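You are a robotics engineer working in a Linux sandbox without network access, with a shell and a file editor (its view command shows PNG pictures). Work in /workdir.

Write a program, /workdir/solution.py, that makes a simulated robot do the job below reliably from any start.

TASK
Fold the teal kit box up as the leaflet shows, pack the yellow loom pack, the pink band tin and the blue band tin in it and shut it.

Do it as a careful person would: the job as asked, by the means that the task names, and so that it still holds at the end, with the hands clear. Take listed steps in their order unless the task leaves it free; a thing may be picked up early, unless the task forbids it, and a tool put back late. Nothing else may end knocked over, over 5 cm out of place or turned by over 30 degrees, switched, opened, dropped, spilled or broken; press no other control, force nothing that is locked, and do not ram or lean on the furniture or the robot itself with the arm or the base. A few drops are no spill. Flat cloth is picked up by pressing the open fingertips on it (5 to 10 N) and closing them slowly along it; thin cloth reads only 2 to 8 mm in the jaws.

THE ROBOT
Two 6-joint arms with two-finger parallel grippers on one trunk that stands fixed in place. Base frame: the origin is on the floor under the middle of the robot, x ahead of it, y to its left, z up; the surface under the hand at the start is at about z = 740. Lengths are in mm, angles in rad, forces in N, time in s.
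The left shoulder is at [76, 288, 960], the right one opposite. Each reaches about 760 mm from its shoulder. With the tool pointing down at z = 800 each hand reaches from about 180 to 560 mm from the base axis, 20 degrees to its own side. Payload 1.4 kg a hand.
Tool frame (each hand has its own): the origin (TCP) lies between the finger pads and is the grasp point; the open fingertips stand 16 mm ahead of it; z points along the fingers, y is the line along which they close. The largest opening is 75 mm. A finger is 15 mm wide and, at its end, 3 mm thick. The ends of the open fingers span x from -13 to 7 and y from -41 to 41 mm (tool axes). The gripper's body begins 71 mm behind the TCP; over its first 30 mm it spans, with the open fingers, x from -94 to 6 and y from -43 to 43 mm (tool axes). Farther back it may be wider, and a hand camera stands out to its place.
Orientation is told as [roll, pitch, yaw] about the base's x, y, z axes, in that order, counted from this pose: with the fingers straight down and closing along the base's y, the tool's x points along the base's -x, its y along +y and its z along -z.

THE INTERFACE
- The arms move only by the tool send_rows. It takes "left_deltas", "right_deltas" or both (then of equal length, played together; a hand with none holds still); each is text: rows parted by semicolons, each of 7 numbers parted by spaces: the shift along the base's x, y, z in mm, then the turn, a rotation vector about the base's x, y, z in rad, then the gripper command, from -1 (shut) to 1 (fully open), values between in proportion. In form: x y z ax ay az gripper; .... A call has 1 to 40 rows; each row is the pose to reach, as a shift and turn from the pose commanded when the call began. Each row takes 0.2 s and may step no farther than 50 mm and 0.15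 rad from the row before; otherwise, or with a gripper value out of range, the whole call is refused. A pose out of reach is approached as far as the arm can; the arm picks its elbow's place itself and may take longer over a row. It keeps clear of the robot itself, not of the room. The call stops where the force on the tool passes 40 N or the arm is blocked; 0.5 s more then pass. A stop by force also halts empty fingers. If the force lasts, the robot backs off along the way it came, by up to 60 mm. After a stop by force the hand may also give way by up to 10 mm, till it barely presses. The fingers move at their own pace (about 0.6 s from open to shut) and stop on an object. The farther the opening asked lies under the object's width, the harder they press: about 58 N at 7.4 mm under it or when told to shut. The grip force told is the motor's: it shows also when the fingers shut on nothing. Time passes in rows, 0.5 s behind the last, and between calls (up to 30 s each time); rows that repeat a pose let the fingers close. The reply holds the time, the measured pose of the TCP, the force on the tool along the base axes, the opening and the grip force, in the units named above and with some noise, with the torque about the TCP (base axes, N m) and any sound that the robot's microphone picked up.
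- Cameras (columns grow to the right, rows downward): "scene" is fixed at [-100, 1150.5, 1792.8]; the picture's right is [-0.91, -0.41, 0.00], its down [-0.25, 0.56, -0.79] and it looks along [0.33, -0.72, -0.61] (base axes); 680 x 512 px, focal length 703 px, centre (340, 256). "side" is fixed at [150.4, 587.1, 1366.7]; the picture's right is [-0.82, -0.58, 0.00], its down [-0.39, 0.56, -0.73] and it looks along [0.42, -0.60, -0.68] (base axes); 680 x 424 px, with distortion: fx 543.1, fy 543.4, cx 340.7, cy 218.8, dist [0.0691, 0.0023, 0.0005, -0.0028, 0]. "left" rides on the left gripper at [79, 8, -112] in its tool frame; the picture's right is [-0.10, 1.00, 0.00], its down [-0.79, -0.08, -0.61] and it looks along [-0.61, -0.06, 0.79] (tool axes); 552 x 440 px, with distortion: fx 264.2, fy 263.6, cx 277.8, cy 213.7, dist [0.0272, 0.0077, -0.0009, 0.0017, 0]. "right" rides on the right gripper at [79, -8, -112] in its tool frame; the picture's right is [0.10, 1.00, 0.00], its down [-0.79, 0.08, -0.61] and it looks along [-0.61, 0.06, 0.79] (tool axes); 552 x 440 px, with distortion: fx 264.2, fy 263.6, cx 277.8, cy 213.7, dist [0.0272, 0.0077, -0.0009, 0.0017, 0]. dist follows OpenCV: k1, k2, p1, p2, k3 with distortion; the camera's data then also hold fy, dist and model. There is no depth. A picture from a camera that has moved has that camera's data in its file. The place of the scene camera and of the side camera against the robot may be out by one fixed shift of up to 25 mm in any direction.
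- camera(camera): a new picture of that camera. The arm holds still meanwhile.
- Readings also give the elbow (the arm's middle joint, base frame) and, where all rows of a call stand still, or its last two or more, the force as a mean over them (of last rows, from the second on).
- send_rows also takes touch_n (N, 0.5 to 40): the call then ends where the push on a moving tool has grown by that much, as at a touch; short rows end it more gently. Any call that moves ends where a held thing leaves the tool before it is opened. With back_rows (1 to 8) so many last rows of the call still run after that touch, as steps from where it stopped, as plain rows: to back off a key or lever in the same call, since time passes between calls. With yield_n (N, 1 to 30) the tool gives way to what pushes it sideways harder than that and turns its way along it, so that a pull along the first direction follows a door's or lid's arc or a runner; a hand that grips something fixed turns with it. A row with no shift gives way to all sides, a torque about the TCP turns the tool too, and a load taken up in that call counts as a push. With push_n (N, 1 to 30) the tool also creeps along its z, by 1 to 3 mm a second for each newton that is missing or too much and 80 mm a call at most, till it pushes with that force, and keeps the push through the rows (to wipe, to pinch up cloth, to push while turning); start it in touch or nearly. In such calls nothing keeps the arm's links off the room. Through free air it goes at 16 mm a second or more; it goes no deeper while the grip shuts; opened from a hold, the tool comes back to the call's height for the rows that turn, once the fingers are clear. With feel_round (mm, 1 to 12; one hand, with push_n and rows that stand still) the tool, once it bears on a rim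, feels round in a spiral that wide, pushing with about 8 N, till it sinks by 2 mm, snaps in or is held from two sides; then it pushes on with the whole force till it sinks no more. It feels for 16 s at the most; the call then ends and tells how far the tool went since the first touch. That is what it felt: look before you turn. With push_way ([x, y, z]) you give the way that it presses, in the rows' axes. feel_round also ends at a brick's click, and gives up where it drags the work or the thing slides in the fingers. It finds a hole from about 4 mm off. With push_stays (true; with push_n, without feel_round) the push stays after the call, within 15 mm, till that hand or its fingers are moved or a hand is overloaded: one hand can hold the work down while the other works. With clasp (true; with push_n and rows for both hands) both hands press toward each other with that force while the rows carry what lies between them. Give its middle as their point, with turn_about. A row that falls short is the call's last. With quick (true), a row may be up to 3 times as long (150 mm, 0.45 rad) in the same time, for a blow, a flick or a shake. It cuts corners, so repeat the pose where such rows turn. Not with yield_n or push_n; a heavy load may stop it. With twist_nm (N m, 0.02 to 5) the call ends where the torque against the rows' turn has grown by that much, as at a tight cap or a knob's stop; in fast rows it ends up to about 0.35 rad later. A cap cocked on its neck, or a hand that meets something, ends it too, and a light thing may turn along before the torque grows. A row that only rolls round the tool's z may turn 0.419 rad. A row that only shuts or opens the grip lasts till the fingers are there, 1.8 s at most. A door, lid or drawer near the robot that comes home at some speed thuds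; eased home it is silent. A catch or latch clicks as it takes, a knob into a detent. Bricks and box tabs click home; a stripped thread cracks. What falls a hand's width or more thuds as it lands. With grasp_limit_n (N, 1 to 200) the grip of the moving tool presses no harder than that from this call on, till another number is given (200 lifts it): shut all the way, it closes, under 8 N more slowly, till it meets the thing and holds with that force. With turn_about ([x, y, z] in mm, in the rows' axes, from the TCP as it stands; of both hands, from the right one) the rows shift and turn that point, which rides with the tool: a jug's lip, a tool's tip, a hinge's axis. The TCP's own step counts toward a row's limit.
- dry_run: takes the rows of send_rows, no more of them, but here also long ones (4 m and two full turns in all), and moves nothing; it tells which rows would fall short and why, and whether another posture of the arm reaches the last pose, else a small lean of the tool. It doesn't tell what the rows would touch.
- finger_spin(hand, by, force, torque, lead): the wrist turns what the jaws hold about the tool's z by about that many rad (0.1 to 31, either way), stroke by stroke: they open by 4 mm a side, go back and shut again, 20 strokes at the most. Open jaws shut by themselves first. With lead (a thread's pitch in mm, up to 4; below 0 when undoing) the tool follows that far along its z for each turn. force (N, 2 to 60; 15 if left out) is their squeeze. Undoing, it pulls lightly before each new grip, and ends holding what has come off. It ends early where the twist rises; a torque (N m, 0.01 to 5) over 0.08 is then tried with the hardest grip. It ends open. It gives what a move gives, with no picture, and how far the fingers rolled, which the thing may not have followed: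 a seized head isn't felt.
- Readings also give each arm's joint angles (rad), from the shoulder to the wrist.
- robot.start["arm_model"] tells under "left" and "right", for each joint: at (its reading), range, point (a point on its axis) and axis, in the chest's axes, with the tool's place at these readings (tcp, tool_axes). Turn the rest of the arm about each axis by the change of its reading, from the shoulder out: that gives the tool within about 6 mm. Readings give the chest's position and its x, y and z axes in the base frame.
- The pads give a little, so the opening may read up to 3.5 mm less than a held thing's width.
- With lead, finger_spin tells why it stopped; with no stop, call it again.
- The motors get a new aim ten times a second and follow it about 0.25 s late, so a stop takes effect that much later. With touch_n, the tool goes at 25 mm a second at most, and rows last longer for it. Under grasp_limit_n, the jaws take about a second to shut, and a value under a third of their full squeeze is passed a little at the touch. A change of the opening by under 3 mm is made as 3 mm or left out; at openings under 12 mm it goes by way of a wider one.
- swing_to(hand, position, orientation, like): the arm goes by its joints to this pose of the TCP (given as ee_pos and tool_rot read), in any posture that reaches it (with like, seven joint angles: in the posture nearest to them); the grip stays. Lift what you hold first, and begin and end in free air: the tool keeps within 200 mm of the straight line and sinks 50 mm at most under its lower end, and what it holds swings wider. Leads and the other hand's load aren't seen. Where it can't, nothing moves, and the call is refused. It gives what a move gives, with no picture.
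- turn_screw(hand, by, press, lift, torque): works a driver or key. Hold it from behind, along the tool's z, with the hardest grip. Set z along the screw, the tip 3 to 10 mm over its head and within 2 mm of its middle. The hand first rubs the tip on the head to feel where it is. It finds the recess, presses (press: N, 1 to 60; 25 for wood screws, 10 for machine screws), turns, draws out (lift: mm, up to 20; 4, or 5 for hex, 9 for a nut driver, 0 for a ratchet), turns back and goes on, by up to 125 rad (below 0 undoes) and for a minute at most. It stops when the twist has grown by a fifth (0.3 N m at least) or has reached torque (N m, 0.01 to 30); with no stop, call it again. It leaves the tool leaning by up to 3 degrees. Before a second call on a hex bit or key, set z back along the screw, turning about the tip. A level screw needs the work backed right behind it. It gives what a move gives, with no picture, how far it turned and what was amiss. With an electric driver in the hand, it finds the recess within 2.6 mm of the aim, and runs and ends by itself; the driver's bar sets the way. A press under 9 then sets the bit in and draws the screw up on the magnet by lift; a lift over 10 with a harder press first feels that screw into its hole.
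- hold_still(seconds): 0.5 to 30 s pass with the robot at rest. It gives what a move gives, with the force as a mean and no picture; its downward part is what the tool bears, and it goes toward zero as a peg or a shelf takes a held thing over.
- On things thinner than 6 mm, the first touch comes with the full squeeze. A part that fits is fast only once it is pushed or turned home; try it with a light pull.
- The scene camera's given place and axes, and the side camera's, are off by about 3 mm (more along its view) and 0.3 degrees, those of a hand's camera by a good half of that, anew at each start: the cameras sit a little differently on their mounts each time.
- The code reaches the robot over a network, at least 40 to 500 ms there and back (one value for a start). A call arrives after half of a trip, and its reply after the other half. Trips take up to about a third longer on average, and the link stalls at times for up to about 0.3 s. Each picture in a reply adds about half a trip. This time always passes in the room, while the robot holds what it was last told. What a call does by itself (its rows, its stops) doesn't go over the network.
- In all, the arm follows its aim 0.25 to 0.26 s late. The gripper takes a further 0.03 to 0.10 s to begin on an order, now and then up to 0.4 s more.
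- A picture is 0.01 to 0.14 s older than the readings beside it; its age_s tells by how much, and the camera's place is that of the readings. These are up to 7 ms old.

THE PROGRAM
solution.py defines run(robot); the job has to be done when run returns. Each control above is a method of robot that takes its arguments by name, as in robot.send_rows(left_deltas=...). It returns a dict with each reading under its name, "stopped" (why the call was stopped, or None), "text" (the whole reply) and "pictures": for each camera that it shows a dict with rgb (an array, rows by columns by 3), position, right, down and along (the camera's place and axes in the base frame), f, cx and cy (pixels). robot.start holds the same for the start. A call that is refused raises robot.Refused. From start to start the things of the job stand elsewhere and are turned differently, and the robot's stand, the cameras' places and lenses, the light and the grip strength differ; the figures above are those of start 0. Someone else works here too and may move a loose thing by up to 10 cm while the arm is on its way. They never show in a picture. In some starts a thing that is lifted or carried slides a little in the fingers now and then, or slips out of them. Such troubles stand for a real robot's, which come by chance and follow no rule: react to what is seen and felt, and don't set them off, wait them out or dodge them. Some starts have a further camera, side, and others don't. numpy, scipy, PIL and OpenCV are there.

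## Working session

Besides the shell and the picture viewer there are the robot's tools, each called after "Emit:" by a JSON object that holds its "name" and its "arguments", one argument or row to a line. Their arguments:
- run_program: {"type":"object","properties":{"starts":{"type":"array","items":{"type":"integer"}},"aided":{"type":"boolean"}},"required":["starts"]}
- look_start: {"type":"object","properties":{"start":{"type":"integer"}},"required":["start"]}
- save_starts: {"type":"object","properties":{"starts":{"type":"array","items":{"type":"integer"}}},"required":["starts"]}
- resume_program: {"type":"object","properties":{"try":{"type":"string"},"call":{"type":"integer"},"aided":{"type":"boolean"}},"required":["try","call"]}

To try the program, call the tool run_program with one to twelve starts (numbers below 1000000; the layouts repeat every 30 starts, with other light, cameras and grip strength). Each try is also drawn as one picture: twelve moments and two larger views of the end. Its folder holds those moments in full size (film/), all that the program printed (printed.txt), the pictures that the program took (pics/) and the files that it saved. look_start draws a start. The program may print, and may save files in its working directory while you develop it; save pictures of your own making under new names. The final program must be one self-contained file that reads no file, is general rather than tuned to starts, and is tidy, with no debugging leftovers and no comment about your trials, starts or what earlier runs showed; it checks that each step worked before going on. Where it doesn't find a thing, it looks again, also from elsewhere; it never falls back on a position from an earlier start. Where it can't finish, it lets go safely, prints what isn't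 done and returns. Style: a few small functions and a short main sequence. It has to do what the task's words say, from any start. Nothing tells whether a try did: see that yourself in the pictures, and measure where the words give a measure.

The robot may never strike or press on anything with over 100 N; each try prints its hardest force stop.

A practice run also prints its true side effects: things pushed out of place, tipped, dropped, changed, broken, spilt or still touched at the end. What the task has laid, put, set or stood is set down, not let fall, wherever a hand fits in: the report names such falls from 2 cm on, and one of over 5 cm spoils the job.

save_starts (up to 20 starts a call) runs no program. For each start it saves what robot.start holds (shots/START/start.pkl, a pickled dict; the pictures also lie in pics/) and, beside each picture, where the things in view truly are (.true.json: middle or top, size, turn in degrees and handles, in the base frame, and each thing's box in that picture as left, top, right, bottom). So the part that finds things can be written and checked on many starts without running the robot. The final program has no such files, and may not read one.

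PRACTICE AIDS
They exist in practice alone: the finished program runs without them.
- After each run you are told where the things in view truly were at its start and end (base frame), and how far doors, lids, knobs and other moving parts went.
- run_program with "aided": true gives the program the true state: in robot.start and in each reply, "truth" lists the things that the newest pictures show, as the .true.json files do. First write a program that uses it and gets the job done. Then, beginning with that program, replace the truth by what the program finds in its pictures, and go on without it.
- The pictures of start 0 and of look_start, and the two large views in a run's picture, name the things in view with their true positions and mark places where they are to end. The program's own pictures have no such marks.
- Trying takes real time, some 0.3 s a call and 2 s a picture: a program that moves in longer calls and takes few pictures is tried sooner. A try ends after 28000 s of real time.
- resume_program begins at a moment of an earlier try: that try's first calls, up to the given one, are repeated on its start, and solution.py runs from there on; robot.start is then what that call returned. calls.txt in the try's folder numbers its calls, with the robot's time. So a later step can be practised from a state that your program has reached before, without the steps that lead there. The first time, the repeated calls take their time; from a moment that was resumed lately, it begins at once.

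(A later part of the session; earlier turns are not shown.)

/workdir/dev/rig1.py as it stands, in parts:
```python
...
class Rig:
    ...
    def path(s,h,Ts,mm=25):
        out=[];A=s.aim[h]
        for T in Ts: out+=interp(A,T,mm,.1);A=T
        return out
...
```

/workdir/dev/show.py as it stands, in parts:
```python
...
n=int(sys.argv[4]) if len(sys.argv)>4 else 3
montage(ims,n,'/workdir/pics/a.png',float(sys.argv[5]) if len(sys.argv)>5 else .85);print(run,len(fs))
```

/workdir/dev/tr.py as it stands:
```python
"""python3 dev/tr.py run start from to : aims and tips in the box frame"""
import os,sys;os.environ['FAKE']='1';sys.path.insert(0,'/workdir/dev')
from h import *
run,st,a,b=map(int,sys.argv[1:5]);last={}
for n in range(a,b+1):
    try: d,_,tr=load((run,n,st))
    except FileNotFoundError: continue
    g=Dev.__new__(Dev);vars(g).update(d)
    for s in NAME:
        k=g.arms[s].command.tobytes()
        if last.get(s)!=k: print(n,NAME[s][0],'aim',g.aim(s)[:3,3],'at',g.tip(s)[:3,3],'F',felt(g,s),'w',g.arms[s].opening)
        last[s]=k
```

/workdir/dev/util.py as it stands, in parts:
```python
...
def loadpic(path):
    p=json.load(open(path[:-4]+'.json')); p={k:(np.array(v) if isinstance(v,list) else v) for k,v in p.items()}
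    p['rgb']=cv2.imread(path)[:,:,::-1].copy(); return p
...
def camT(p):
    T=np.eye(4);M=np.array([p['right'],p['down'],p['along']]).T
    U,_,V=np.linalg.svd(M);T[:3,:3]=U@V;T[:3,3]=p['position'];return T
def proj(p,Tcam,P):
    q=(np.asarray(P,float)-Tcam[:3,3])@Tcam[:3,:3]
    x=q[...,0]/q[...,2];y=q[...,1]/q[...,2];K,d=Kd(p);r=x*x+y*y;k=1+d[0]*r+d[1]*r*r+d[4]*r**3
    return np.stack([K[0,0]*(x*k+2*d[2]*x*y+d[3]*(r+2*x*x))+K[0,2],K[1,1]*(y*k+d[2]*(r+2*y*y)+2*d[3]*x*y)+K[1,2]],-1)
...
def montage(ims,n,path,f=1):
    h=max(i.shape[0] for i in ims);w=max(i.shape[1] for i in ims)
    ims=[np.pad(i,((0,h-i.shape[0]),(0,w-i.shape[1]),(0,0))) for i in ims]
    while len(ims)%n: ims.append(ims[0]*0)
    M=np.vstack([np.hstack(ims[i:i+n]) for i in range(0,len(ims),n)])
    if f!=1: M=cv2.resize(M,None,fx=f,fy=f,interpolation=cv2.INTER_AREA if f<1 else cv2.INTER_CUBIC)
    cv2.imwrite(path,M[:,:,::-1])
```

Emit:
{"name": "run_program", "arguments": {
  "starts": [0,5,20,21],
  "aided": true
}}

```text
start 0: the program crashed; ended at 249 s after 223 calls; force stops 0; side effects: kit box lid is still touched; kit box left dust is still touched; kit box right side is still touched; kit box flap is still touched; kit box right dust is still touched; picture: runs/101_start0/film.png
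truly, at the start (base frame, mm): teal kit box middle [397.0, 58.0, 741.0], turned -69.0 degrees; yellow loom pack middle [430.0, -267.0, 759.0], turned -157.0 degrees; teal kit box inside top [401.0, 59.0, 742.0], turned -69.0 degrees; pink band tin middle [371.0, -130.0, 759.0], turned -157.0 degrees; blue band tin middle [401.0, -199.0, 759.0], turned -157.0 degrees; teal kit box front wall middle [326.0, 31.0, 741.0], turned to 0.0 degrees (shut 90.0, open 0.0); party goods board middle [401.0, -198.0, 745.0], turned -157.0 degrees; teal kit box left front ear middle [290.0, 129.0, 741.0], turned to 0.0 degrees (shut 90.0, open 0.0); teal kit box left outer wall middle [357.0, 161.0, 741.0], turned to -0.0 degrees (shut 90.0, open 0.0); teal kit box left wall top middle [347.0, 187.0, 741.0], turned to 0.0 degrees (shut 90.0, open 0.0); teal kit box left inner wall middle [338.0, 212.0, 741.0], turned to 0.0 degrees (shut 90.0, open 0.0); teal kit box right front ear middle [365.0, -67.0, 741.0], turned to -0.1 degrees (shut 90.0, open 0.0); teal kit box back wall middle [468.0, 85.0, 741.0], turned to -0.1 degrees (shut 90.0, open 0.0); teal kit box left back ear middle [429.0, 183.0, 741.0], turned to 0.0 degrees (shut 90.0, open 0.0); teal kit box right inner wall middle [456.0, -96.0, 741.0], turned to -0.0 degrees (shut 90.0, open 0.0); teal kit box right outer wall middle [437.0, -46.0, 741.0], turned to -0.1 degrees (shut 90.0, open 0.0)
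truly, at the end (base frame, mm): teal kit box middle [320.0, 137.0, 752.0], turned -75.0 degrees; yellow loom pack middle [400.0, -191.0, 759.0], turned -134.0 degrees; teal kit box inside top [324.0, 138.0, 753.0], turned -75.0 degrees; pink band tin middle [293.0, -86.0, 759.0], turned -134.0 degrees; blue band tin middle [347.0, -139.0, 759.0], turned -134.0 degrees; teal kit box left lid wing middle [379.0, 215.0, 808.0], turned to 128.4 degrees (shut 90.0, open 0.0); teal kit box right back ear middle [419.0, 55.0, 741.0], turned to 7.3 degrees (shut 90.0, open 0.0); teal kit box right lid wing middle [445.0, 71.0, 793.0], turned to -43.9 degrees (shut 90.0, open 0.0); teal kit box lid middle [410.0, 155.0, 800.0], turned to 101.5 degrees (shut 90.0, open 0.0); teal kit box left back ear middle [365.0, 257.0, 759.0], turned to -15.9 degrees (shut 90.0, open 0.0); teal kit box back wall middle [393.0, 157.0, 752.0], turned to -0.3 degrees (shut 90.0, open 0.0); teal kit box right wall top middle [356.0, 4.0, 741.0], turned to 0.1 degrees (shut 90.0, open 0.0); teal kit box right outer wall middle [349.0, 31.0, 741.0], turned to 7.3 degrees (shut 90.0, open 0.0); teal kit box right inner wall middle [363.0, -21.0, 741.0], turned to -0.1 degrees (shut 90.0, open 0.0); teal kit box tuck flap middle [400.0, 143.0, 870.0], turned to -3.9 degrees (shut 90.0, open 0.0); teal kit box left outer wall middle [291.0, 244.0, 766.0], turned to 0.1 degrees (shut 90.0, open 0.0)
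truly, parts that move: teal kit box front wall turns from 90 (shut) to 0 (open) degrees: 0 at the start, 0 to 45.4 on the way, 20.2 at the end; teal kit box left front ear turns from 90 (shut) to 0 (open) degrees: 0 at the start, 0 to 83 on the way, 46 at the end; teal kit box left outer wall turns from 90 (shut) to 0 (open) degrees: -0 at the start, -0 to 0.6 on the way, 0.1 at the end; teal kit box left wall top turns from 90 (shut) to 0 (open) degrees: 0 at the start, -0.1 to 0 on the way, -0 at the end; teal kit box left inner wall turns from 90 (shut) to 0 (open) degrees: 0 at the start, 0 to 0.1 on the way, 0 at the end; teal kit box right front ear turns from 90 (shut) to 0 (open) degrees: -0.1 at the start, -1.8 to 0.8 on the way, 0.8 at the end; teal kit box back wall turns from 90 (shut) to 0 (open) degrees: -0.1 at the start, -0.3 to 159.1 on the way, -0.3 at the end; teal kit box left back ear turns from 90 (shut) to 0 (open) degrees: 0 at the start, -49.7 to 0 on the way, -15.9 at the end
[59] > bring
   look (-1,) 363 {} [70] box [-0. -1.  0.] 0 tilt 0 
   look (-1,) 344 {} [81] box [-1. -0.  0.] 0 tilt 0 
[81] > start_back_wall
[126] box [10. -7.  0.] 3 tilt 0 bw=32 llw=47
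[126] > start_front_wall
[185] box [ 9. -5.  0.] 2 tilt 0 bw=28 fw=20 lfe=46
[185] > fold_back_wall
[210] box [ 9. -6.  0.] 2 tilt 0 lbe=-24 llw=37 rbe=-24
   look (-1, 'front', 'back') 299 {'fw': -12, 'bw': 92} [213] box [-2. -0.  0.] 0 tilt 0 lbe=-24 llw=37 rbe=-24
[213] > raise_front_wall
Traceback (most recent call last):
  File "solution.py", line 9, in run
    raise_walls(g,g.free);y=np.clip(g.free+165,60,120);make_side(g,RIGHT,y);make_side(g,LEFT,y);make_lid(g,y);pack(g);close(g)
    ~~~~~~~~~~~^^^^^^^^^^
  File "/workdir/dev/h.py", line 126, in w
    r=f(g,*a,**k)
  File "/workdir/src/y_main.py", line 13, in raise_walls
    raise_front_wall(rig)
    ~~~~~~~~~~~~~~~~^^^^^
  File "/workdir/dev/h.py", line 126, in w
    r=f(g,*a,**k)
  File "/workdir/src/e_walls.py", line 111, in raise_front_wall
    clamp(rig, LEFT, hand(50, -51, 33, 90, 38))
    ~~~~~^^^^^^^^^^^^^^^^^^^^^^^^^^^^^^^^^^^^^^
  File "/workdir/dev/h.py", line 126, in w
    r=f(g,*a,**k)
  File "/workdir/src/d_hands.py", line 66, in clamp
    raise Trouble("the front wall is not between the fingers")
lib.Trouble: the front wall is not between the fingers

start 5: the program crashed; ended at 286 s after 223 calls; force stops 0; side effects: kit box front is still touched; kit box flap is still touched; picture: runs/101_start5/film.png
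truly, at the start (base frame, mm): teal kit box middle [448.0, 177.0, 741.0], turned -79.0 degrees; yellow loom pack middle [628.0, -120.0, 758.0], turned -20.0 degrees; teal kit box inside top [452.0, 178.0, 742.0], turned -79.0 degrees; pink band tin middle [577.0, -261.0, 757.0], turned -20.0 degrees; blue band tin middle [602.0, -191.0, 757.0], turned -20.0 degrees; teal kit box front wall middle [374.0, 162.0, 741.0], turned to 0.0 degrees (shut 90.0, open 0.0); teal kit box right front ear middle [396.0, 59.0, 741.0], turned to -0.0 degrees (shut 90.0, open 0.0); teal kit box left front ear middle [354.0, 265.0, 741.0], turned to -0.0 degrees (shut 90.0, open 0.0); teal kit box right inner wall middle [481.0, 15.0, 741.0], turned to -0.0 degrees (shut 90.0, open 0.0); teal kit box right outer wall middle [470.0, 68.0, 741.0], turned to -0.0 degrees (shut 90.0, open 0.0); teal kit box left outer wall middle [426.0, 285.0, 741.0], turned to -0.0 degrees (shut 90.0, open 0.0); teal kit box right wall top middle [475.0, 41.0, 741.0], turned to -0.0 degrees (shut 90.0, open 0.0); party goods board middle [602.0, -191.0, 744.0], turned -20.0 degrees; teal kit box left wall top middle [420.0, 312.0, 741.0], turned to -0.0 degrees (shut 90.0, open 0.0); teal kit box back wall middle [522.0, 192.0, 741.0], turned to -0.0 degrees (shut 90.0, open 0.0); teal kit box left inner wall middle [415.0, 338.0, 741.0], turned to -0.0 degrees (shut 90.0, open 0.0)
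truly, at the end (base frame, mm): teal kit box middle [415.0, 209.0, 741.0], turned -83.0 degrees; yellow loom pack middle [628.0, -120.0, 758.0], turned -20.0 degrees; teal kit box inside top [419.0, 209.0, 742.0], turned -83.0 degrees; pink band tin middle [577.0, -261.0, 757.0], turned -20.0 degrees; blue band tin middle [602.0, -191.0, 757.0], turned -20.0 degrees; teal kit box front wall middle [363.0, 203.0, 766.0], turned to 87.2 degrees (shut 90.0, open 0.0); teal kit box right wall top middle [431.0, 71.0, 741.0], turned to -0.2 degrees (shut 90.0, open 0.0); teal kit box right inner wall middle [435.0, 45.0, 741.0], turned to 0.2 degrees (shut 90.0, open 0.0); teal kit box right front ear middle [370.0, 98.0, 764.0], turned to -15.8 degrees (shut 90.0, open 0.0); teal kit box right outer wall middle [428.0, 99.0, 741.0], turned to 0.0 degrees (shut 90.0, open 0.0); teal kit box left front ear middle [359.0, 307.0, 765.0], turned to 22.6 degrees (shut 90.0, open 0.0); teal kit box right back ear middle [489.0, 116.0, 765.0], turned to -36.3 degrees (shut 90.0, open 0.0); teal kit box back wall middle [463.0, 215.0, 766.0], turned to 94.9 degrees (shut 90.0, open 0.0); teal kit box lid middle [455.0, 214.0, 840.0], turned to 2.3 degrees (shut 90.0, open 0.0); teal kit box right lid wing middle [466.0, 118.0, 842.0], turned to 0.4 degrees (shut 90.0, open 0.0); teal kit box left lid wing middle [430.0, 299.0, 840.0], turned to 54.6 degrees (shut 90.0, open 0.0)
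truly, parts that move: teal kit box front wall turns from 90 (shut) to 0 (open) degrees: 0 at the start, 0 to 87.2 on the way, 87.2 at the end; teal kit box right front ear turns from 90 (shut) to 0 (open) degrees: -0 at the start, -36.6 to 0.7 on the way, -15.8 at the end; teal kit box left front ear turns from 90 (shut) to 0 (open) degrees: -0 at the start, -0 to 85.1 on the way, 22.6 at the end; teal kit box right inner wall turns from 90 (shut) to 0 (open) degrees: -0 at the start, -0 to 1.5 on the way, 0.2 at the end; teal kit box right outer wall turns from 90 (shut) to 0 (open) degrees: -0 at the start, -2.9 to 2.2 on the way, 0 at the end; teal kit box left outer wall turns from 90 (shut) to 0 (open) degrees: -0 at the start, -0 to 4.4 on the way, 1 at the end; teal kit box right wall top turns from 90 (shut) to 0 (open) degrees: -0 at the start, -0.4 to 0.8 on the way, -0.2 at the end; teal kit box left wall top turns from 90 (shut) to 0 (open) degrees: -0 at the start, -0 to 0.1 on the way, 0.1 at the end
[62] > bring
   look (-1,) 329 {} [73] box [ 1. -0.  0.] 0 tilt 0 
[73] > start_back_wall
[118] box [-1. -3.  0.] 1 tilt 0 bw=34 llw=49
[118] > start_front_wall
[153] box [-1. -2.  0.] 1 tilt 0 bw=29 fw=21 lfe=45
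[153] > fold_back_wall
[178] box [-1. -2.  0.] 1 tilt 0 lbe=-36 llw=39 rbe=-36
   look (-1, 'front', 'back') 296 {'fw': 16, 'bw': 97} [181] box [-1.  0.  0.] 0 tilt 0 lfe=22 llw=39 rbe=-36
[181] > raise_front_wall
[196] box [-65.  24.   0.] 2 tilt 0 bw=95 fw=85 lfe=22 llw=55 rbe=-36 rfe=-6
[202] > fold_front_ear 1
[209] box [-64.  23.   0.] 2 tilt 0 bw=95 fw=85 lfe=22 llw=55 rfe=-16
[209] > roll_side 1
   ! 213 the left forearm leant on something, up to 4 N
Traceback (most recent call last):
  File "solution.py", line 9, in run
    raise_walls(g,g.free);y=np.clip(g.free+165,60,120);make_side(g,RIGHT,y);make_side(g,LEFT,y);make_lid(g,y);pack(g);close(g)
                                                       ~~~~~~~~~^^^^^^^^^^^
  File "/workdir/dev/h.py", line 126, in w
    r=f(g,*a,**k)
  File "/workdir/src/y_main.py", line 22, in make_side
    roll_side(rig, side)
    ~~~~~~~~~^^^^^^^^^^^
  File "/workdir/dev/h.py", line 126, in w
    r=f(g,*a,**k)
  File "/workdir/src/f_sides.py", line 52, in roll_side
    raise Trouble("a side wall did not roll over")
lib.Trouble: a side wall did not roll over

start 20: the program crashed; ended at 334 s after 269 calls; force stops 0; side effects: kit box right inner is still touched; kit box right dust is still touched; picture: runs/101_start20/film.png
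truly, at the start (base frame, mm): teal kit box middle [298.0, 108.0, 741.0], turned -56.0 degrees; yellow loom pack middle [430.0, -170.0, 758.0], turned -65.0 degrees; teal kit box inside top [301.0, 110.0, 742.0], turned -56.0 degrees; pink band tin middle [294.0, -234.0, 757.0], turned -65.0 degrees; blue band tin middle [362.0, -202.0, 757.0], turned -65.0 degrees; teal kit box front wall middle [235.0, 65.0, 741.0], turned to 0.0 degrees (shut 90.0, open 0.0); teal kit box right front ear middle [295.0, -21.0, 741.0], turned to -0.0 degrees (shut 90.0, open 0.0); teal kit box right outer wall middle [360.0, 16.0, 741.0], turned to -0.0 degrees (shut 90.0, open 0.0); party goods board middle [362.0, -202.0, 744.0], turned -65.0 degrees; teal kit box right wall top middle [375.0, -7.0, 741.0], turned to -0.0 degrees (shut 90.0, open 0.0); teal kit box right inner wall middle [390.0, -29.0, 741.0], turned to -0.0 degrees (shut 90.0, open 0.0); teal kit box back wall middle [361.0, 150.0, 741.0], turned to -0.0 degrees (shut 90.0, open 0.0); teal kit box left front ear middle [177.0, 153.0, 741.0], turned to -0.0 degrees (shut 90.0, open 0.0); teal kit box right back ear middle [418.0, 62.0, 741.0], turned to 0.0 degrees (shut 90.0, open 0.0); teal kit box left outer wall middle [236.0, 200.0, 741.0], turned to -0.0 degrees (shut 90.0, open 0.0); teal kit box left wall top middle [220.0, 222.0, 741.0], turned to -0.0 degrees (shut 90.0, open 0.0)
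truly, at the end (base frame, mm): teal kit box middle [421.0, 185.0, 741.0], turned -93.0 degrees; yellow loom pack middle [430.0, -170.0, 758.0], turned -65.0 degrees; teal kit box inside top [425.0, 185.0, 742.0], turned -93.0 degrees; pink band tin middle [294.0, -234.0, 757.0], turned -65.0 degrees; blue band tin middle [362.0, -202.0, 757.0], turned -65.0 degrees; teal kit box right inner wall middle [412.0, 20.0, 741.0], turned to 0.2 degrees (shut 90.0, open 0.0); teal kit box right wall top middle [413.0, 47.0, 741.0], turned to -0.2 degrees (shut 90.0, open 0.0); teal kit box right outer wall middle [415.0, 74.0, 741.0], turned to -0.0 degrees (shut 90.0, open 0.0); teal kit box right back ear middle [470.0, 78.0, 765.0], turned to -16.9 degrees (shut 90.0, open 0.0); teal kit box right front ear middle [343.0, 84.0, 750.0], turned to 2.5 degrees (shut 90.0, open 0.0); teal kit box front wall middle [347.0, 189.0, 750.0], turned to 20.5 degrees (shut 90.0, open 0.0); teal kit box right lid wing middle [458.0, 87.0, 842.0], turned to -0.5 degrees (shut 90.0, open 0.0); teal kit box back wall middle [469.0, 182.0, 766.0], turned to 97.2 degrees (shut 90.0, open 0.0); teal kit box lid middle [464.0, 183.0, 840.0], turned to -4.5 degrees (shut 90.0, open 0.0); teal kit box left front ear middle [358.0, 291.0, 760.0], turned to 32.2 degrees (shut 90.0, open 0.0); teal kit box tuck flap middle [460.0, 183.0, 912.0], turned to 0.0 degrees (shut 90.0, open 0.0)
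truly, parts that move: teal kit box front wall turns from 90 (shut) to 0 (open) degrees: 0 at the start, 0 to 45.3 on the way, 20.5 at the end; teal kit box right front ear turns from 90 (shut) to 0 (open) degrees: -0 at the start, -0 to 6.1 on the way, 2.5 at the end; teal kit box right outer wall turns from 90 (shut) to 0 (open) degrees: -0 at the start, -0 to 7.9 on the way, -0 at the end; teal kit box right wall top turns from 90 (shut) to 0 (open) degrees: -0 at the start, -0.5 to 1.4 on the way, -0.2 at the end; teal kit box right inner wall turns from 90 (shut) to 0 (open) degrees: -0 at the start, -0 to 1.7 on the way, 0.2 at the end; teal kit box back wall turns from 90 (shut) to 0 (open) degrees: -0 at the start, -0 to 157.8 on the way, 97.2 at the end; teal kit box left front ear turns from 90 (shut) to 0 (open) degrees: -0 at the start, -0 to 95.3 on the way, 32.2 at the end; teal kit box right back ear turns from 90 (shut) to 0 (open) degrees: 0 at the start, -46.3 to 0.1 on the way, -16.9 at the end
[68] > bring
   look (-1,) 374 {} [79] box [-0. -0.  0.] 0 tilt 0 
   look (-1,) 409 {} [90] box [-1. -1.  0.] 0 tilt 0 
   look (-1,) 404 {} [101] box [ 0. -1.  0.] 0 tilt 0 
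[101] > start_back_wall
[146] box [ 2. -3.  0.] 1 tilt 0 bw=36 llw=46
[146] > start_front_wall
[229] box [ 8. -3.  0.] 2 tilt 0 bw=34 fw=20 lfe=43
[229] > fold_back_wall
[256] box [ 8. -5.  0.] 2 tilt 0 lbe=-23 llw=38 rbe=-23
   look (-1, 'front', 'back') 261 {'fw': 11, 'bw': 94} [259] box [ -4. -20.   0.] -16 tilt 0 lbe=-23 llw=38 rbe=-23
[259] > raise_front_wall
Traceback (most recent call last):
  File "solution.py", line 9, in run
    raise_walls(g,g.free);y=np.clip(g.free+165,60,120);make_side(g,RIGHT,y);make_side(g,LEFT,y);make_lid(g,y);pack(g);close(g)
    ~~~~~~~~~~~^^^^^^^^^^
  File "/workdir/dev/h.py", line 126, in w
    r=f(g,*a,**k)
  File "/workdir/src/y_main.py", line 13, in raise_walls
    raise_front_wall(rig)
    ~~~~~~~~~~~~~~~~^^^^^
  File "/workdir/dev/h.py", line 126, in w
    r=f(g,*a,**k)
  File "/workdir/src/e_walls.py", line 111, in raise_front_wall
    clamp(rig, LEFT, hand(50, -51, 33, 90, 38))
    ~~~~~^^^^^^^^^^^^^^^^^^^^^^^^^^^^^^^^^^^^^^
  File "/workdir/dev/h.py", line 126, in w
    r=f(g,*a,**k)
  File "/workdir/src/d_hands.py", line 66, in clamp
    raise Trouble("the front wall is not between the fingers")
lib.Trouble: the front wall is not between the fingers

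start 21: the program crashed; ended at 293 s after 218 calls; force stops 0; side effects: kit box front is still touched; kit box right front ear is still touched; picture: runs/101_start21/film.png
truly, at the start (base frame, mm): teal kit box middle [343.0, 281.0, 741.0], turned -101.0 degrees; yellow loom pack middle [436.0, -40.0, 758.0], turned -41.0 degrees; teal kit box inside top [347.0, 281.0, 742.0], turned -101.0 degrees; pink band tin middle [338.0, -153.0, 757.0], turned -41.0 degrees; blue band tin middle [387.0, -96.0, 757.0], turned -41.0 degrees; teal kit box front wall middle [269.0, 296.0, 741.0], turned to 0.0 degrees (shut 90.0, open 0.0); teal kit box right front ear middle [250.0, 193.0, 741.0], turned to -0.0 degrees (shut 90.0, open 0.0); teal kit box right outer wall middle [322.0, 173.0, 741.0], turned to -0.0 degrees (shut 90.0, open 0.0); teal kit box right wall top middle [316.0, 146.0, 741.0], turned to -0.0 degrees (shut 90.0, open 0.0); teal kit box back wall middle [418.0, 267.0, 741.0], turned to -0.0 degrees (shut 90.0, open 0.0); teal kit box left front ear middle [291.0, 399.0, 741.0], turned to -0.0 degrees (shut 90.0, open 0.0); teal kit box right back ear middle [396.0, 164.0, 741.0], turned to 0.0 degrees (shut 90.0, open 0.0); teal kit box right inner wall middle [311.0, 120.0, 741.0], turned to -0.0 degrees (shut 90.0, open 0.0); teal kit box left outer wall middle [365.0, 390.0, 741.0], turned to -0.0 degrees (shut 90.0, open 0.0); teal kit box left wall top middle [370.0, 417.0, 741.0], turned to -0.0 degrees (shut 90.0, open 0.0); teal kit box left back ear middle [437.0, 370.0, 741.0], turned to 0.0 degrees (shut 90.0, open 0.0)
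truly, at the end (base frame, mm): teal kit box middle [379.0, 232.0, 741.0], turned -80.0 degrees; yellow loom pack middle [437.0, -40.0, 758.0], turned -41.0 degrees; teal kit box inside top [383.0, 233.0, 742.0], turned -80.0 degrees; pink band tin middle [338.0, -153.0, 757.0], turned -41.0 degrees; blue band tin middle [387.0, -96.0, 757.0], turned -41.0 degrees; teal kit box right front ear middle [364.0, 146.0, 765.0], turned to 92.8 degrees (shut 90.0, open 0.0); teal kit box right outer wall middle [398.0, 123.0, 741.0], turned to 0.0 degrees (shut 90.0, open 0.0); teal kit box front wall middle [328.0, 223.0, 766.0], turned to 88.3 degrees (shut 90.0, open 0.0); teal kit box left front ear middle [322.0, 325.0, 765.0], turned to 34.4 degrees (shut 90.0, open 0.0); teal kit box right wall top middle [403.0, 96.0, 741.0], turned to 0.1 degrees (shut 90.0, open 0.0); teal kit box right back ear middle [447.0, 137.0, 764.0], turned to 3.1 degrees (shut 90.0, open 0.0); teal kit box right inner wall middle [407.0, 70.0, 741.0], turned to 0.3 degrees (shut 90.0, open 0.0); teal kit box left outer wall middle [359.0, 341.0, 741.0], turned to 0.9 degrees (shut 90.0, open 0.0); teal kit box right lid wing middle [450.0, 147.0, 843.0], turned to 0.9 degrees (shut 90.0, open 0.0); teal kit box back wall middle [430.0, 241.0, 766.0], turned to 87.2 degrees (shut 90.0, open 0.0); teal kit box left wall top middle [355.0, 368.0, 742.0], turned to 0.4 degrees (shut 90.0, open 0.0)
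truly, parts that move: teal kit box front wall turns from 90 (shut) to 0 (open) degrees: 0 at the start, 0 to 88.3 on the way, 88.3 at the end; teal kit box right front ear turns from 90 (shut) to 0 (open) degrees: -0 at the start, -35.2 to 150.2 on the way, 92.8 at the end; teal kit box right outer wall turns from 90 (shut) to 0 (open) degrees: -0 at the start, -0.6 to 2.2 on the way, 0 at the end; teal kit box right wall top turns from 90 (shut) to 0 (open) degrees: -0 at the start, -0.4 to 0.5 on the way, 0.1 at the end; teal kit box back wall turns from 90 (shut) to 0 (open) degrees: -0 at the start, -0 to 158.8 on the way, 87.2 at the end; teal kit box left front ear turns from 90 (shut) to 0 (open) degrees: -0 at the start, -0 to 85.5 on the way, 34.4 at the end; teal kit box right back ear turns from 90 (shut) to 0 (open) degrees: 0 at the start, -49.2 to 3.1 on the way, 3.1 at the end; teal kit box right inner wall turns from 90 (shut) to 0 (open) degrees: -0 at the start, -0 to 0.5 on the way, 0.3 at the end
[59] > bring
   look (-1,) 399 {} [70] box [-0. -1.  0.] 0 tilt 0 
[70] > start_back_wall
[115] box [-0. -7.  0.] 1 tilt 0 bw=32 llw=47
[115] > start_front_wall
[150] box [ 1. -7.  0.] 1 tilt 0 bw=28 fw=21 lfe=46
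[150] > fold_back_wall
[173] box [-0. -7.  0.] 1 tilt 0 lbe=-25 llw=36 rbe=-25
   look (-1, 'front', 'back') 334 {'fw': 17, 'bw': 96} [176] box [-1. -1.  0.] 0 tilt 0 lbe=-25 llw=36 rbe=-25
[176] > raise_front_wall
[191] box [-10.  13.   0.] -3 tilt 0 bw=84 fw=85 lfe=34 rbe=-25 rfe=-17
[197] > fold_front_ear 1
[204] box [-10.  13.   0.] -2 tilt 0 bw=83 fw=86 lfe=34 rbe=3 rfe=81
[204] > roll_side 1
Traceback (most recent call last):
  File "solution.py", line 9, in run
    raise_walls(g,g.free);y=np.clip(g.free+165,60,120);make_side(g,RIGHT,y);make_side(g,LEFT,y);make_lid(g,y);pack(g);close(g)
                                                       ~~~~~~~~~^^^^^^^^^^^
  File "/workdir/dev/h.py", line 126, in w
    r=f(g,*a,**k)
  File "/workdir/src/y_main.py", line 22, in make_side
    roll_side(rig, side)
    ~~~~~~~~~^^^^^^^^^^^
  File "/workdir/dev/h.py", line 126, in w
    r=f(g,*a,**k)
  File "/workdir/src/f_sides.py", line 52, in roll_side
    raise Trouble("a side wall did not roll over")
lib.Trouble: a side wall did not roll over
```

```bash
cd /workdir; python3 dev/tr.py 101 5 181 196; python3 dev/tr.py 101 21 176 191; python3 dev/tr.py 101 0 213 223; cat > /tmp/m.py <<'E'
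import sys;sys.path.insert(0,'/workdir/dev')
from util import *
ims=[]
for a in sys.argv[1:]:
    r,s,n=a.split(':');fs=sorted(glob.glob(f'/workdir/runs/{r}_start{s}/pics/*.png'))
    f=[f for f in fs if int(f.split('/')[-1][:3])>=int(n)][0];p=loadpic(f);im=p['rgb']
    if p['f']<300: im=im[::-1,::-1][100:].copy()
    else:
        c=proj(p,camT(p),np.array([390,130,790.]));d=np.linalg.norm(p['position']-[345,20,770]);r_=int(p['f']/d*290)
        im=cv2.resize(cv2.getRectSubPix(im,(2*r_,int(2*r_*340/552)),tuple(map(float,c))),(552,340),interpolation=cv2.INTER_CUBIC)
    cv2.putText(im,s+' '+f.split('/')[-1][:-4],(3,14),0,.5,(255,255,0),1);ims.append(im)
montage(ims,3,'/workdir/pics/a.png',.75)
E
python3 /tmp/m.py 101:0:208 101:0:212 101:20:255 101:20:258 101:5:180 101:5:195 101:21:175 101:21:190 101:0:69; ls runs/101_start0/film
```

```text
181 l aim [193.5 -19.3 130. ] at [193.2 -19.7 129.3] F [-0.   0.1  0.5] w 75.0
181 r aim [170.4  -2.9  68.9] at [170.5  -3.2  67.4] F [0.  0.3 0.4] w 64.0
183 r aim [62.   0.  16.2] at [61.9  0.7 16.9] F [-0.4  0.3 -0.3] w 64.0
185 r aim [62.   0.   4.2] at [63.3  0.8  3.2] F [ -0.1  -0.2 -15.7] w 63.6
187 l aim [ 53.1 -93.6  10. ] at [ 53.  -95.1  10.2] F [-0.7  0.5 -1.6] w 36.1
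189 l aim [ 51.  -33.1  35.2] at [ 51.7 -36.6  35.7] F [-0.7  2.8 -1.4] w 36.3
191 l aim [ 50. -51.  33.] at [ 55.6 -33.9  35. ] F [-1.7 -1.8 -1.8] w 1.6
193 l aim [ 50. -51.  33.] at [ 57.4 -35.1  32.3] F [ -1.5  -1.  -15.3] w 1.6
195 r aim [77.  -3.5 68.9] at [77.9 -4.1 67.2] F [ 0.3 -0.4  0.5] w 64.0
176 l aim [189.1  30.4 130. ] at [188.8  28.4 128.8] F [-0.1  0.1  0.5] w 74.9
176 r aim [168.9  -2.5  68.9] at [169.2  -3.2  66.4] F [ 0.5 -0.2  0.8] w 64.0
178 r aim [62.   0.  16.2] at [61.5  1.1 18.3] F [-0.1  0.1 -0.6] w 64.0
180 r aim [62.   0.   4.2] at [65.  -1.8  2.3] F [ -0.4  -0.1 -14.3] w 64.0
182 l aim [ 53.1 -93.6  10. ] at [ 52.8 -94.5  10.3] F [-0.5  0.4 -0.9] w 36.0
184 l aim [ 51.  -33.1  35.2] at [ 50.1 -47.4  32.8] F [ 0.1  3.8 -0.5] w 36.3
186 l aim [ 50. -51.  33.] at [ 48.3 -41.   36.1] F [ 0.3 -1.3 -0.5] w 1.7
188 l aim [ 50. -51.  33.] at [ 50.5 -42.3  34.5] F [ -0.1  -0.6 -15.3] w 1.7
190 r aim [76.5 -5.1 68.9] at [76.8 -5.7 66.8] F [ 0.2 -0.1  0.6] w 64.0
213 l aim [200.9  20.1 130. ] at [200.5  19.  128.8] F [ 0.1 -0.1  0.6] w 75.0
213 r aim [159.1   0.4  68.9] at [158.1  -0.5  68.3] F [ 0.2 -0.   0.7] w 64.0
215 r aim [62.   0.  16.2] at [58.3  8.3 27.6] F [-1.5  0.2 -2.6] w 64.0
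217 r aim [62.   0.   4.2] at [66.  11.3  3.7] F [ -0.5  -1.1 -17. ] w 63.8
219 l aim [ 53.1 -93.6  10. ] at [ 69.5 -43.4  30. ] F [-11.3   1.  -13.9] w 38.3
221 l aim [ 51.  -33.1  35.2] at [69.  -5.8 42.5] F [-7.5  1.7 -9.6] w 39.2
223 l aim [ 50. -51.  33.] at [67.4  6.7 45.1] F [-6.7 -5.1 -6.1] w 34.1
00_0s.png
01_19s.png
02_37s.png
03_61s.png
04_78s.png
05_96s.png
06_117s.png
07_138s.png
08_159s.png
09_197s.png
10_227s.png
11_249s.png
```

View /workdir/pics/a.png

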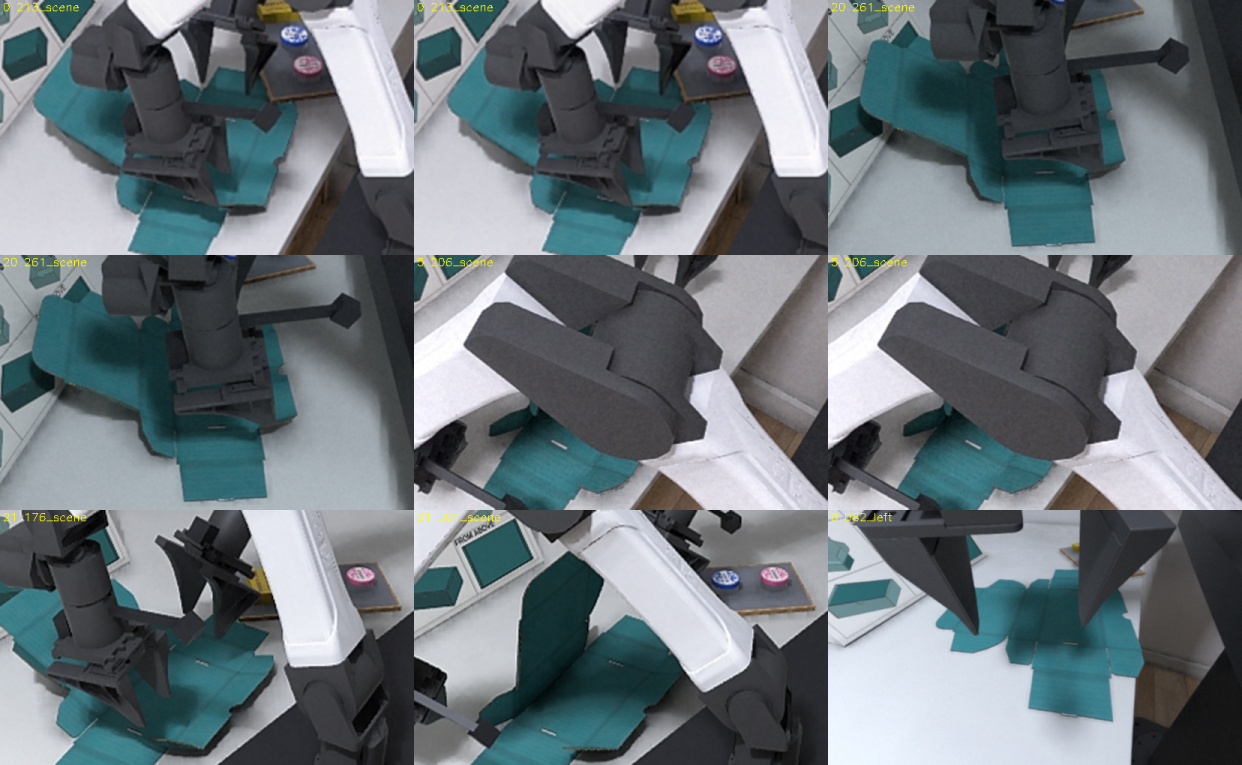

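```bash
cd /workdir; cat > dev/pm.py <<'E'
"""python3 dev/pm.py run:start:call ... : the picture of that camera call (or the next one); run:start:fN a film frame"""
import sys,os;sys.path.insert(0,'/workdir/dev')
from util import *
ims=[]
for a in sys.argv[1:]:
    r,s,n=a.split(':');d=glob.glob(f'/workdir/runs/{r}_start{s}')[0]
    if n[0]=='f':
        im=cv2.imread(sorted(glob.glob(d+'/film/*.png'))[int(n[1:])])[:,:,::-1];ims.append(cv2.resize(im,(int(340*im.shape[1]/im.shape[0]),340),interpolation=cv2.INTER_AREA));continue
    fs=[f for f in sorted(glob.glob(d+'/pics/*.png'),key=lambda f:int(f.split('/')[-1].split('_')[0])) if not f.split('/')[-1].startswith('000')]
    calls=[int(l.split()[0].rstrip(':.')) for l in open(d+'/calls.txt') if 'camera' in l]
    calls=calls[-len(fs):];fs=fs[-len(calls):]
    i=[i for i,c in enumerate(calls) if c>=int(n)];i=i[0] if i else -1;f=fs[i];p=loadpic(f);im=p['rgb']
    if p['f']<300: im=im[::-1,::-1][100:].copy()
    else:
        c=proj(p,camT(p),np.array(eval(os.environ.get('C','[390,130,790.]'))));dd=np.linalg.norm(p['position']-[345,20,770]);r_=int(p['f']/dd*float(os.environ.get('R',290)))
        im=cv2.resize(cv2.getRectSubPix(im,(2*r_,int(2*r_*340/552)),tuple(map(float,c))),(552,340),interpolation=cv2.INTER_CUBIC)
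    cv2.putText(im,f'{s} {calls[i]}',(3,14),0,.5,(255,255,0),1);ims.append(im)
montage(ims,min(3,len(ims)),'/workdir/pics/a.png',float(os.environ.get('F',.75)))
E
sed -n 208,214p runs/101_start0/calls.txt | cut -c1-100; python3 dev/pm.py 101:0:210 101:0:213 101:0:f11 101:20:256 101:20:259 101:5:181 101:5:196 101:21:176 101:21:191
```

```text
208 227.2 s dry_run
209 229.9 s send_rows
210 230.0 s camera
211 230.2 s dry_run
212 233.8 s send_rows
213 233.9 s camera
214 235.1 s dry_run
```

View /workdir/pics/a.png

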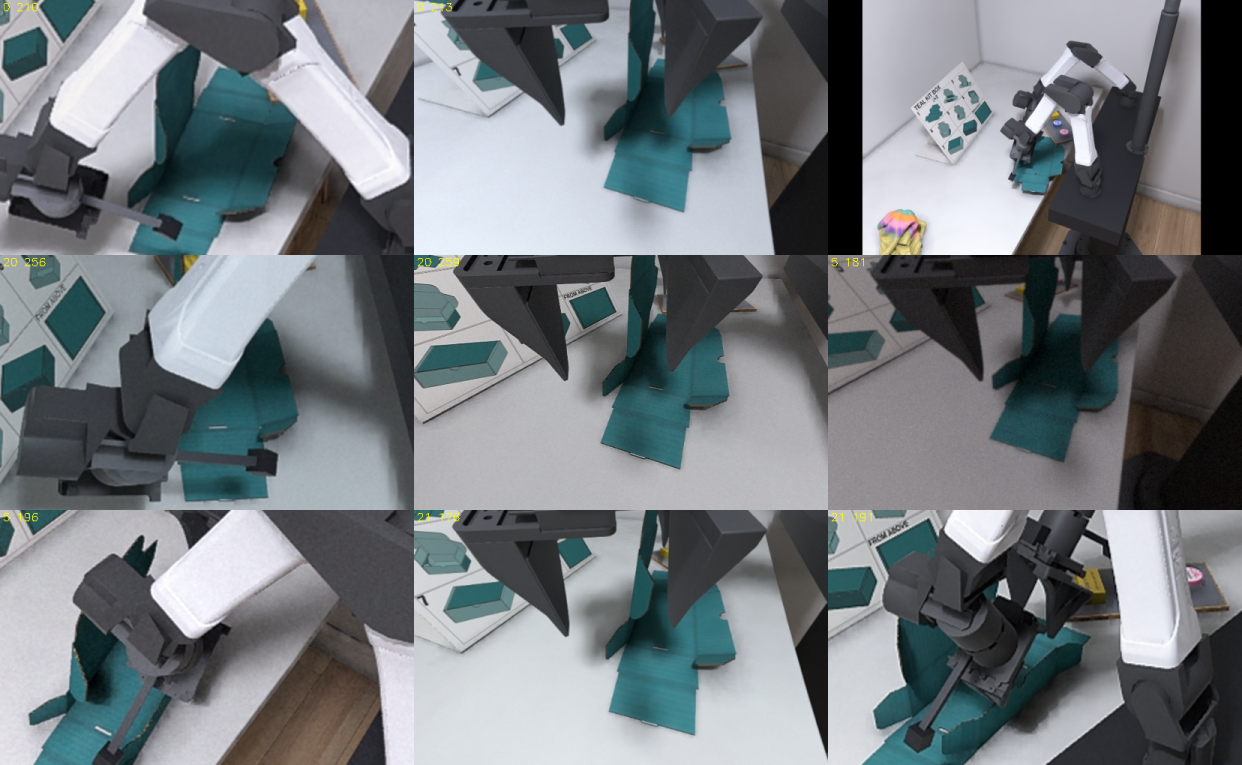

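```bash
cd /workdir; python3 dev/tr.py 101 20 146 229 | awk '{$2="";print}' | cut -c1-95; echo;  python3 dev/tr.py 101 21 115 150 | awk '{$2="";print}'| cut -c1-95
```

```text
146  aim [106.9 89.4 117. ] at [106.3 89.6 116.2] F [ 0.1 -0.4 0.7] w 50.4
146  aim [60. 0. 4.2] at [62.7 -3.3 1.3] F [ -0.1 -0. -17.3] w 63.9
148  aim [125. 20. 110.] at [124.5 18.5 111. ] F [-0.1 0.3 -0.5] w 50.4
150  aim [112.4 -70. 52.8] at [110.2 -71. 52.4] F [0.3 0.1 0.8] w 53.4
152  aim [112.4 -70. 14.8] at [110.6 -71.6 14.6] F [ 0.3 -0.1 0.7] w 53.4
154  aim [110.4 -70. 1.8] at [110.3 -71.9 2.8] F [ 0. 0.1 -3.2] w 53.4
156  aim [102.4 -70. 2.8] at [ 96. -70.3 3.6] F [-7.8 0.5 -1.8] w 53.7
158  aim [ 95.3 -70. 27.4] at [ 55.5 -57.2 34.2] F [-0.5 0. -0.3] w 53.4
160  aim [102.4 -70. 24.8] at [100.6 -68.6 25.2] F [ 0.2 -0.1 -0. ] w 53.4
162  aim [112.4 -70. 14.8] at [112.1 -70.1 14.2] F [ 0.3 -0.1 0.5] w 53.4
164  aim [110.4 -70. 1.8] at [111.2 -71.1 2.8] F [-0.3 -0.1 -3.1] w 53.4
166  aim [102.4 -70. 2.8] at [ 96.3 -70.4 3.4] F [-5.9 0.3 -1.5] w 53.7
168  aim [ 95.3 -70. 27.4] at [ 63.2 -60. 32.1] F [-0.2 -0.4 0.7] w 53.4
170  aim [ 70.2 -70. 38. ] at [ 60.5 -67.2 39.4] F [ 0.2 -0.1 -0.1] w 53.4
172  aim [ 83.3 -77. 22. ] at [ 82.9 -77.1 22.1] F [ 0.1 -0.2 0.2] w 0.0
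174  aim [112.4 -70. 52.8] at [112.3 -69.7 53.8] F [-0. 0.2 -1.1] w 54.9
176  aim [112.4 -70. 14.8] at [111.3 -70.3 13.3] F [ 0.4 -0.1 1.8] w 54.9
178  aim [110.4 -70. 1.8] at [110.4 -71.4 2.9] F [ 0. -0. -3.4] w 54.9
180  aim [102.4 -70. 2.9] at [ 88.3 -70.7 4.6] F [-8.3 0.7 -1. ] w 55.5
182  aim [ 95.3 -70. 27.6] at [ 47.1 -55.9 35.9] F [-0.2 -0.4 0. ] w 54.9
184  aim [102.4 -70. 24.8] at [101.3 -67.8 26.3] F [ 0.3 -0.1 -1.6] w 54.9
186  aim [112.4 -70. 14.8] at [110.6 -72.5 14. ] F [0.7 0. 0.9] w 54.9
188  aim [110.4 -70. 1.8] at [110.1 -73.6 2.9] F [ 0. 0.5 -3.6] w 54.9
190  aim [102.4 -70. 2.9] at [ 89.5 -71.9 4.4] F [-4.5 0.8 -1.3] w 55.2
192  aim [ 95.3 -70. 27.5] at [ 83.1 -70.8 28.3] F [-4.1 0.5 -1.2] w 55.2
194  aim [ 70.2 -70. 38.1] at [ 61. -68.2 38.5] F [0.2 0. 1. ] w 54.9
196  aim [ 83.3 -77. 22. ] at [ 83.3 -77.8 20.6] F [ 0.5 -0.3 1.6] w 0.0
198  aim [112.4 -70. 52.8] at [110.9 -72.4 53.4] F [ 0.1 0.3 -0.4] w 54.9
200  aim [112.4 -70. 14.8] at [112.2 -71.7 14.5] F [0.1 0.2 0.2] w 54.9
202  aim [110.4 -70. 1.8] at [110.6 -71.1 2.6] F [-0.1 0.2 -3.2] w 54.9
204  aim [102.4 -70. 2.6] at [ 84.1 -70.8 5.3] F [-9.4 0.7 -1.1] w 55.5
206  aim [ 95.3 -70. 27.2] at [ 42.9 -58.3 35. ] F [-0.7 0.1 0.5] w 54.9
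208  aim [102.4 -70. 24.8] at [100.5 -69.4 25.1] F [ 0.4 -0. 0. ] w 54.9
210  aim [112.4 -70. 14.8] at [111.5 -71.4 15.8] F [ 0.1 0.2 -1.1] w 54.9
212  aim [110.4 -70. 1.8] at [110.2 -71.4 2.9] F [-0. 0.1 -3.3] w 54.9
214  aim [102.4 -70. 2.9] at [ 94. -71.1 3.7] F [-5.5 0.8 -1.5] w 55.2
216  aim [ 95.3 -70. 27.5] at [ 61.9 -60.8 32.5] F [-0.1 0. 0.7] w 54.9
218  aim [ 70.2 -70. 38.1] at [ 62.2 -68.9 39.2] F [-0.1 0.1 -0.2] w 54.9
220  aim [ 83.3 -77. 22. ] at [ 76.5 -72. 24.6] F [ 1.6 0. -0.2] w 1.2
222  aim [ 83.3 -53.2 34. ] at [ 77.3 -50.7 30.7] F [1.8 0.1 1. ] w 1.2
224  aim [ 83.3 -66.9 30.1] at [ 76.6 -62.9 29.2] F [ 1.8 -0.1 1.2] w 1.2
226  aim [112.9 -59.1 74.2] at [112.7 -60.9 73.7] F [0.3 0. 0.5] w 50.4
228  aim [75.4 0. 68.9] at [76.3 -0.2 68.6] F [ 0. -0.1 -0.2] w 63.9

115  aim [106.9 89.4 117. ] at [106.5 88.6 116.6] F [ 0. -0. -0.1] w 50.2
115  aim [60. 0. 4.2] at [61.4 -2.6 2.7] F [ -0.1 0.2 -14.1] w 64.0
117  aim [125. 20. 110.] at [123.6 19.4 110. ] F [ 0.2 -0.1 0. ] w 50.2
119  aim [112.4 -70. 52.8] at [113.1 -71.3 52.2] F [-0.1 -0. 0.4] w 56.1
121  aim [112.4 -70. 14.8] at [113.1 -71. 14.5] F [-0.1 -0.1 0.1] w 56.1
123  aim [110.4 -70. 1.8] at [111.2 -73.8 0.8] F [-0.1 0.1 -1.1] w 56.1
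125  aim [102.4 -70. 0.8] at [ 99.2 -73.7 1.2] F [-8.4 0.4 -2.5] w 54.5
127  aim [ 95.3 -70. 25.4] at [ 64. -71.1 27.2] F [-0.6 -0.1 -0.1] w 53.8
129  aim [102.4 -70. 24.8] at [101. -72. 25.] F [ 0.3 0.1 -0.3] w 53.8
131  aim [112.4 -70. 14.8] at [110.2 -70.8 14.4] F [ 0.4 -0.2 0.7] w 53.8
133  aim [110.4 -70. 1.8] at [109. -72.7 1. ] F [ 0.3 0. -1. ] w 53.8
135  aim [102.4 -70. 1. ] at [ 99.5 -71.9 0.9] F [-6.5 0.1 -1.7] w 54.5
137  aim [ 95.3 -70. 25.6] at [ 92.3 -71.9 25.4] F [-6.1 0.1 -1.9] w 54.1
139  aim [ 70.2 -70. 36.2] at [ 67.3 -70.6 36.4] F [-1.1 0.2 -0.3] w 53.8
141  aim [ 83.3 -77. 22. ] at [ 84.3 -77.5 22.2] F [-0.2 0. -0.7] w 1.3
143  aim [ 83.3 -53.2 34. ] at [ 84.7 -55.6 31.5] F [-0.2 1. 1.5] w 1.0
145  aim [ 83.3 -66.9 30.1] at [ 84.1 -67.9 28.7] F [-0.2 0.3 1.3] w 1.0
147  aim [112.9 -59.1 74.2] at [112.4 -60. 73.5] F [0.3 0.1 0.6] w 49.8
149  aim [74.4 -5.5 68.9] at [74.9 -6.5 67.3] F [ 0.5 -0.4 0.4] w 64.0
```

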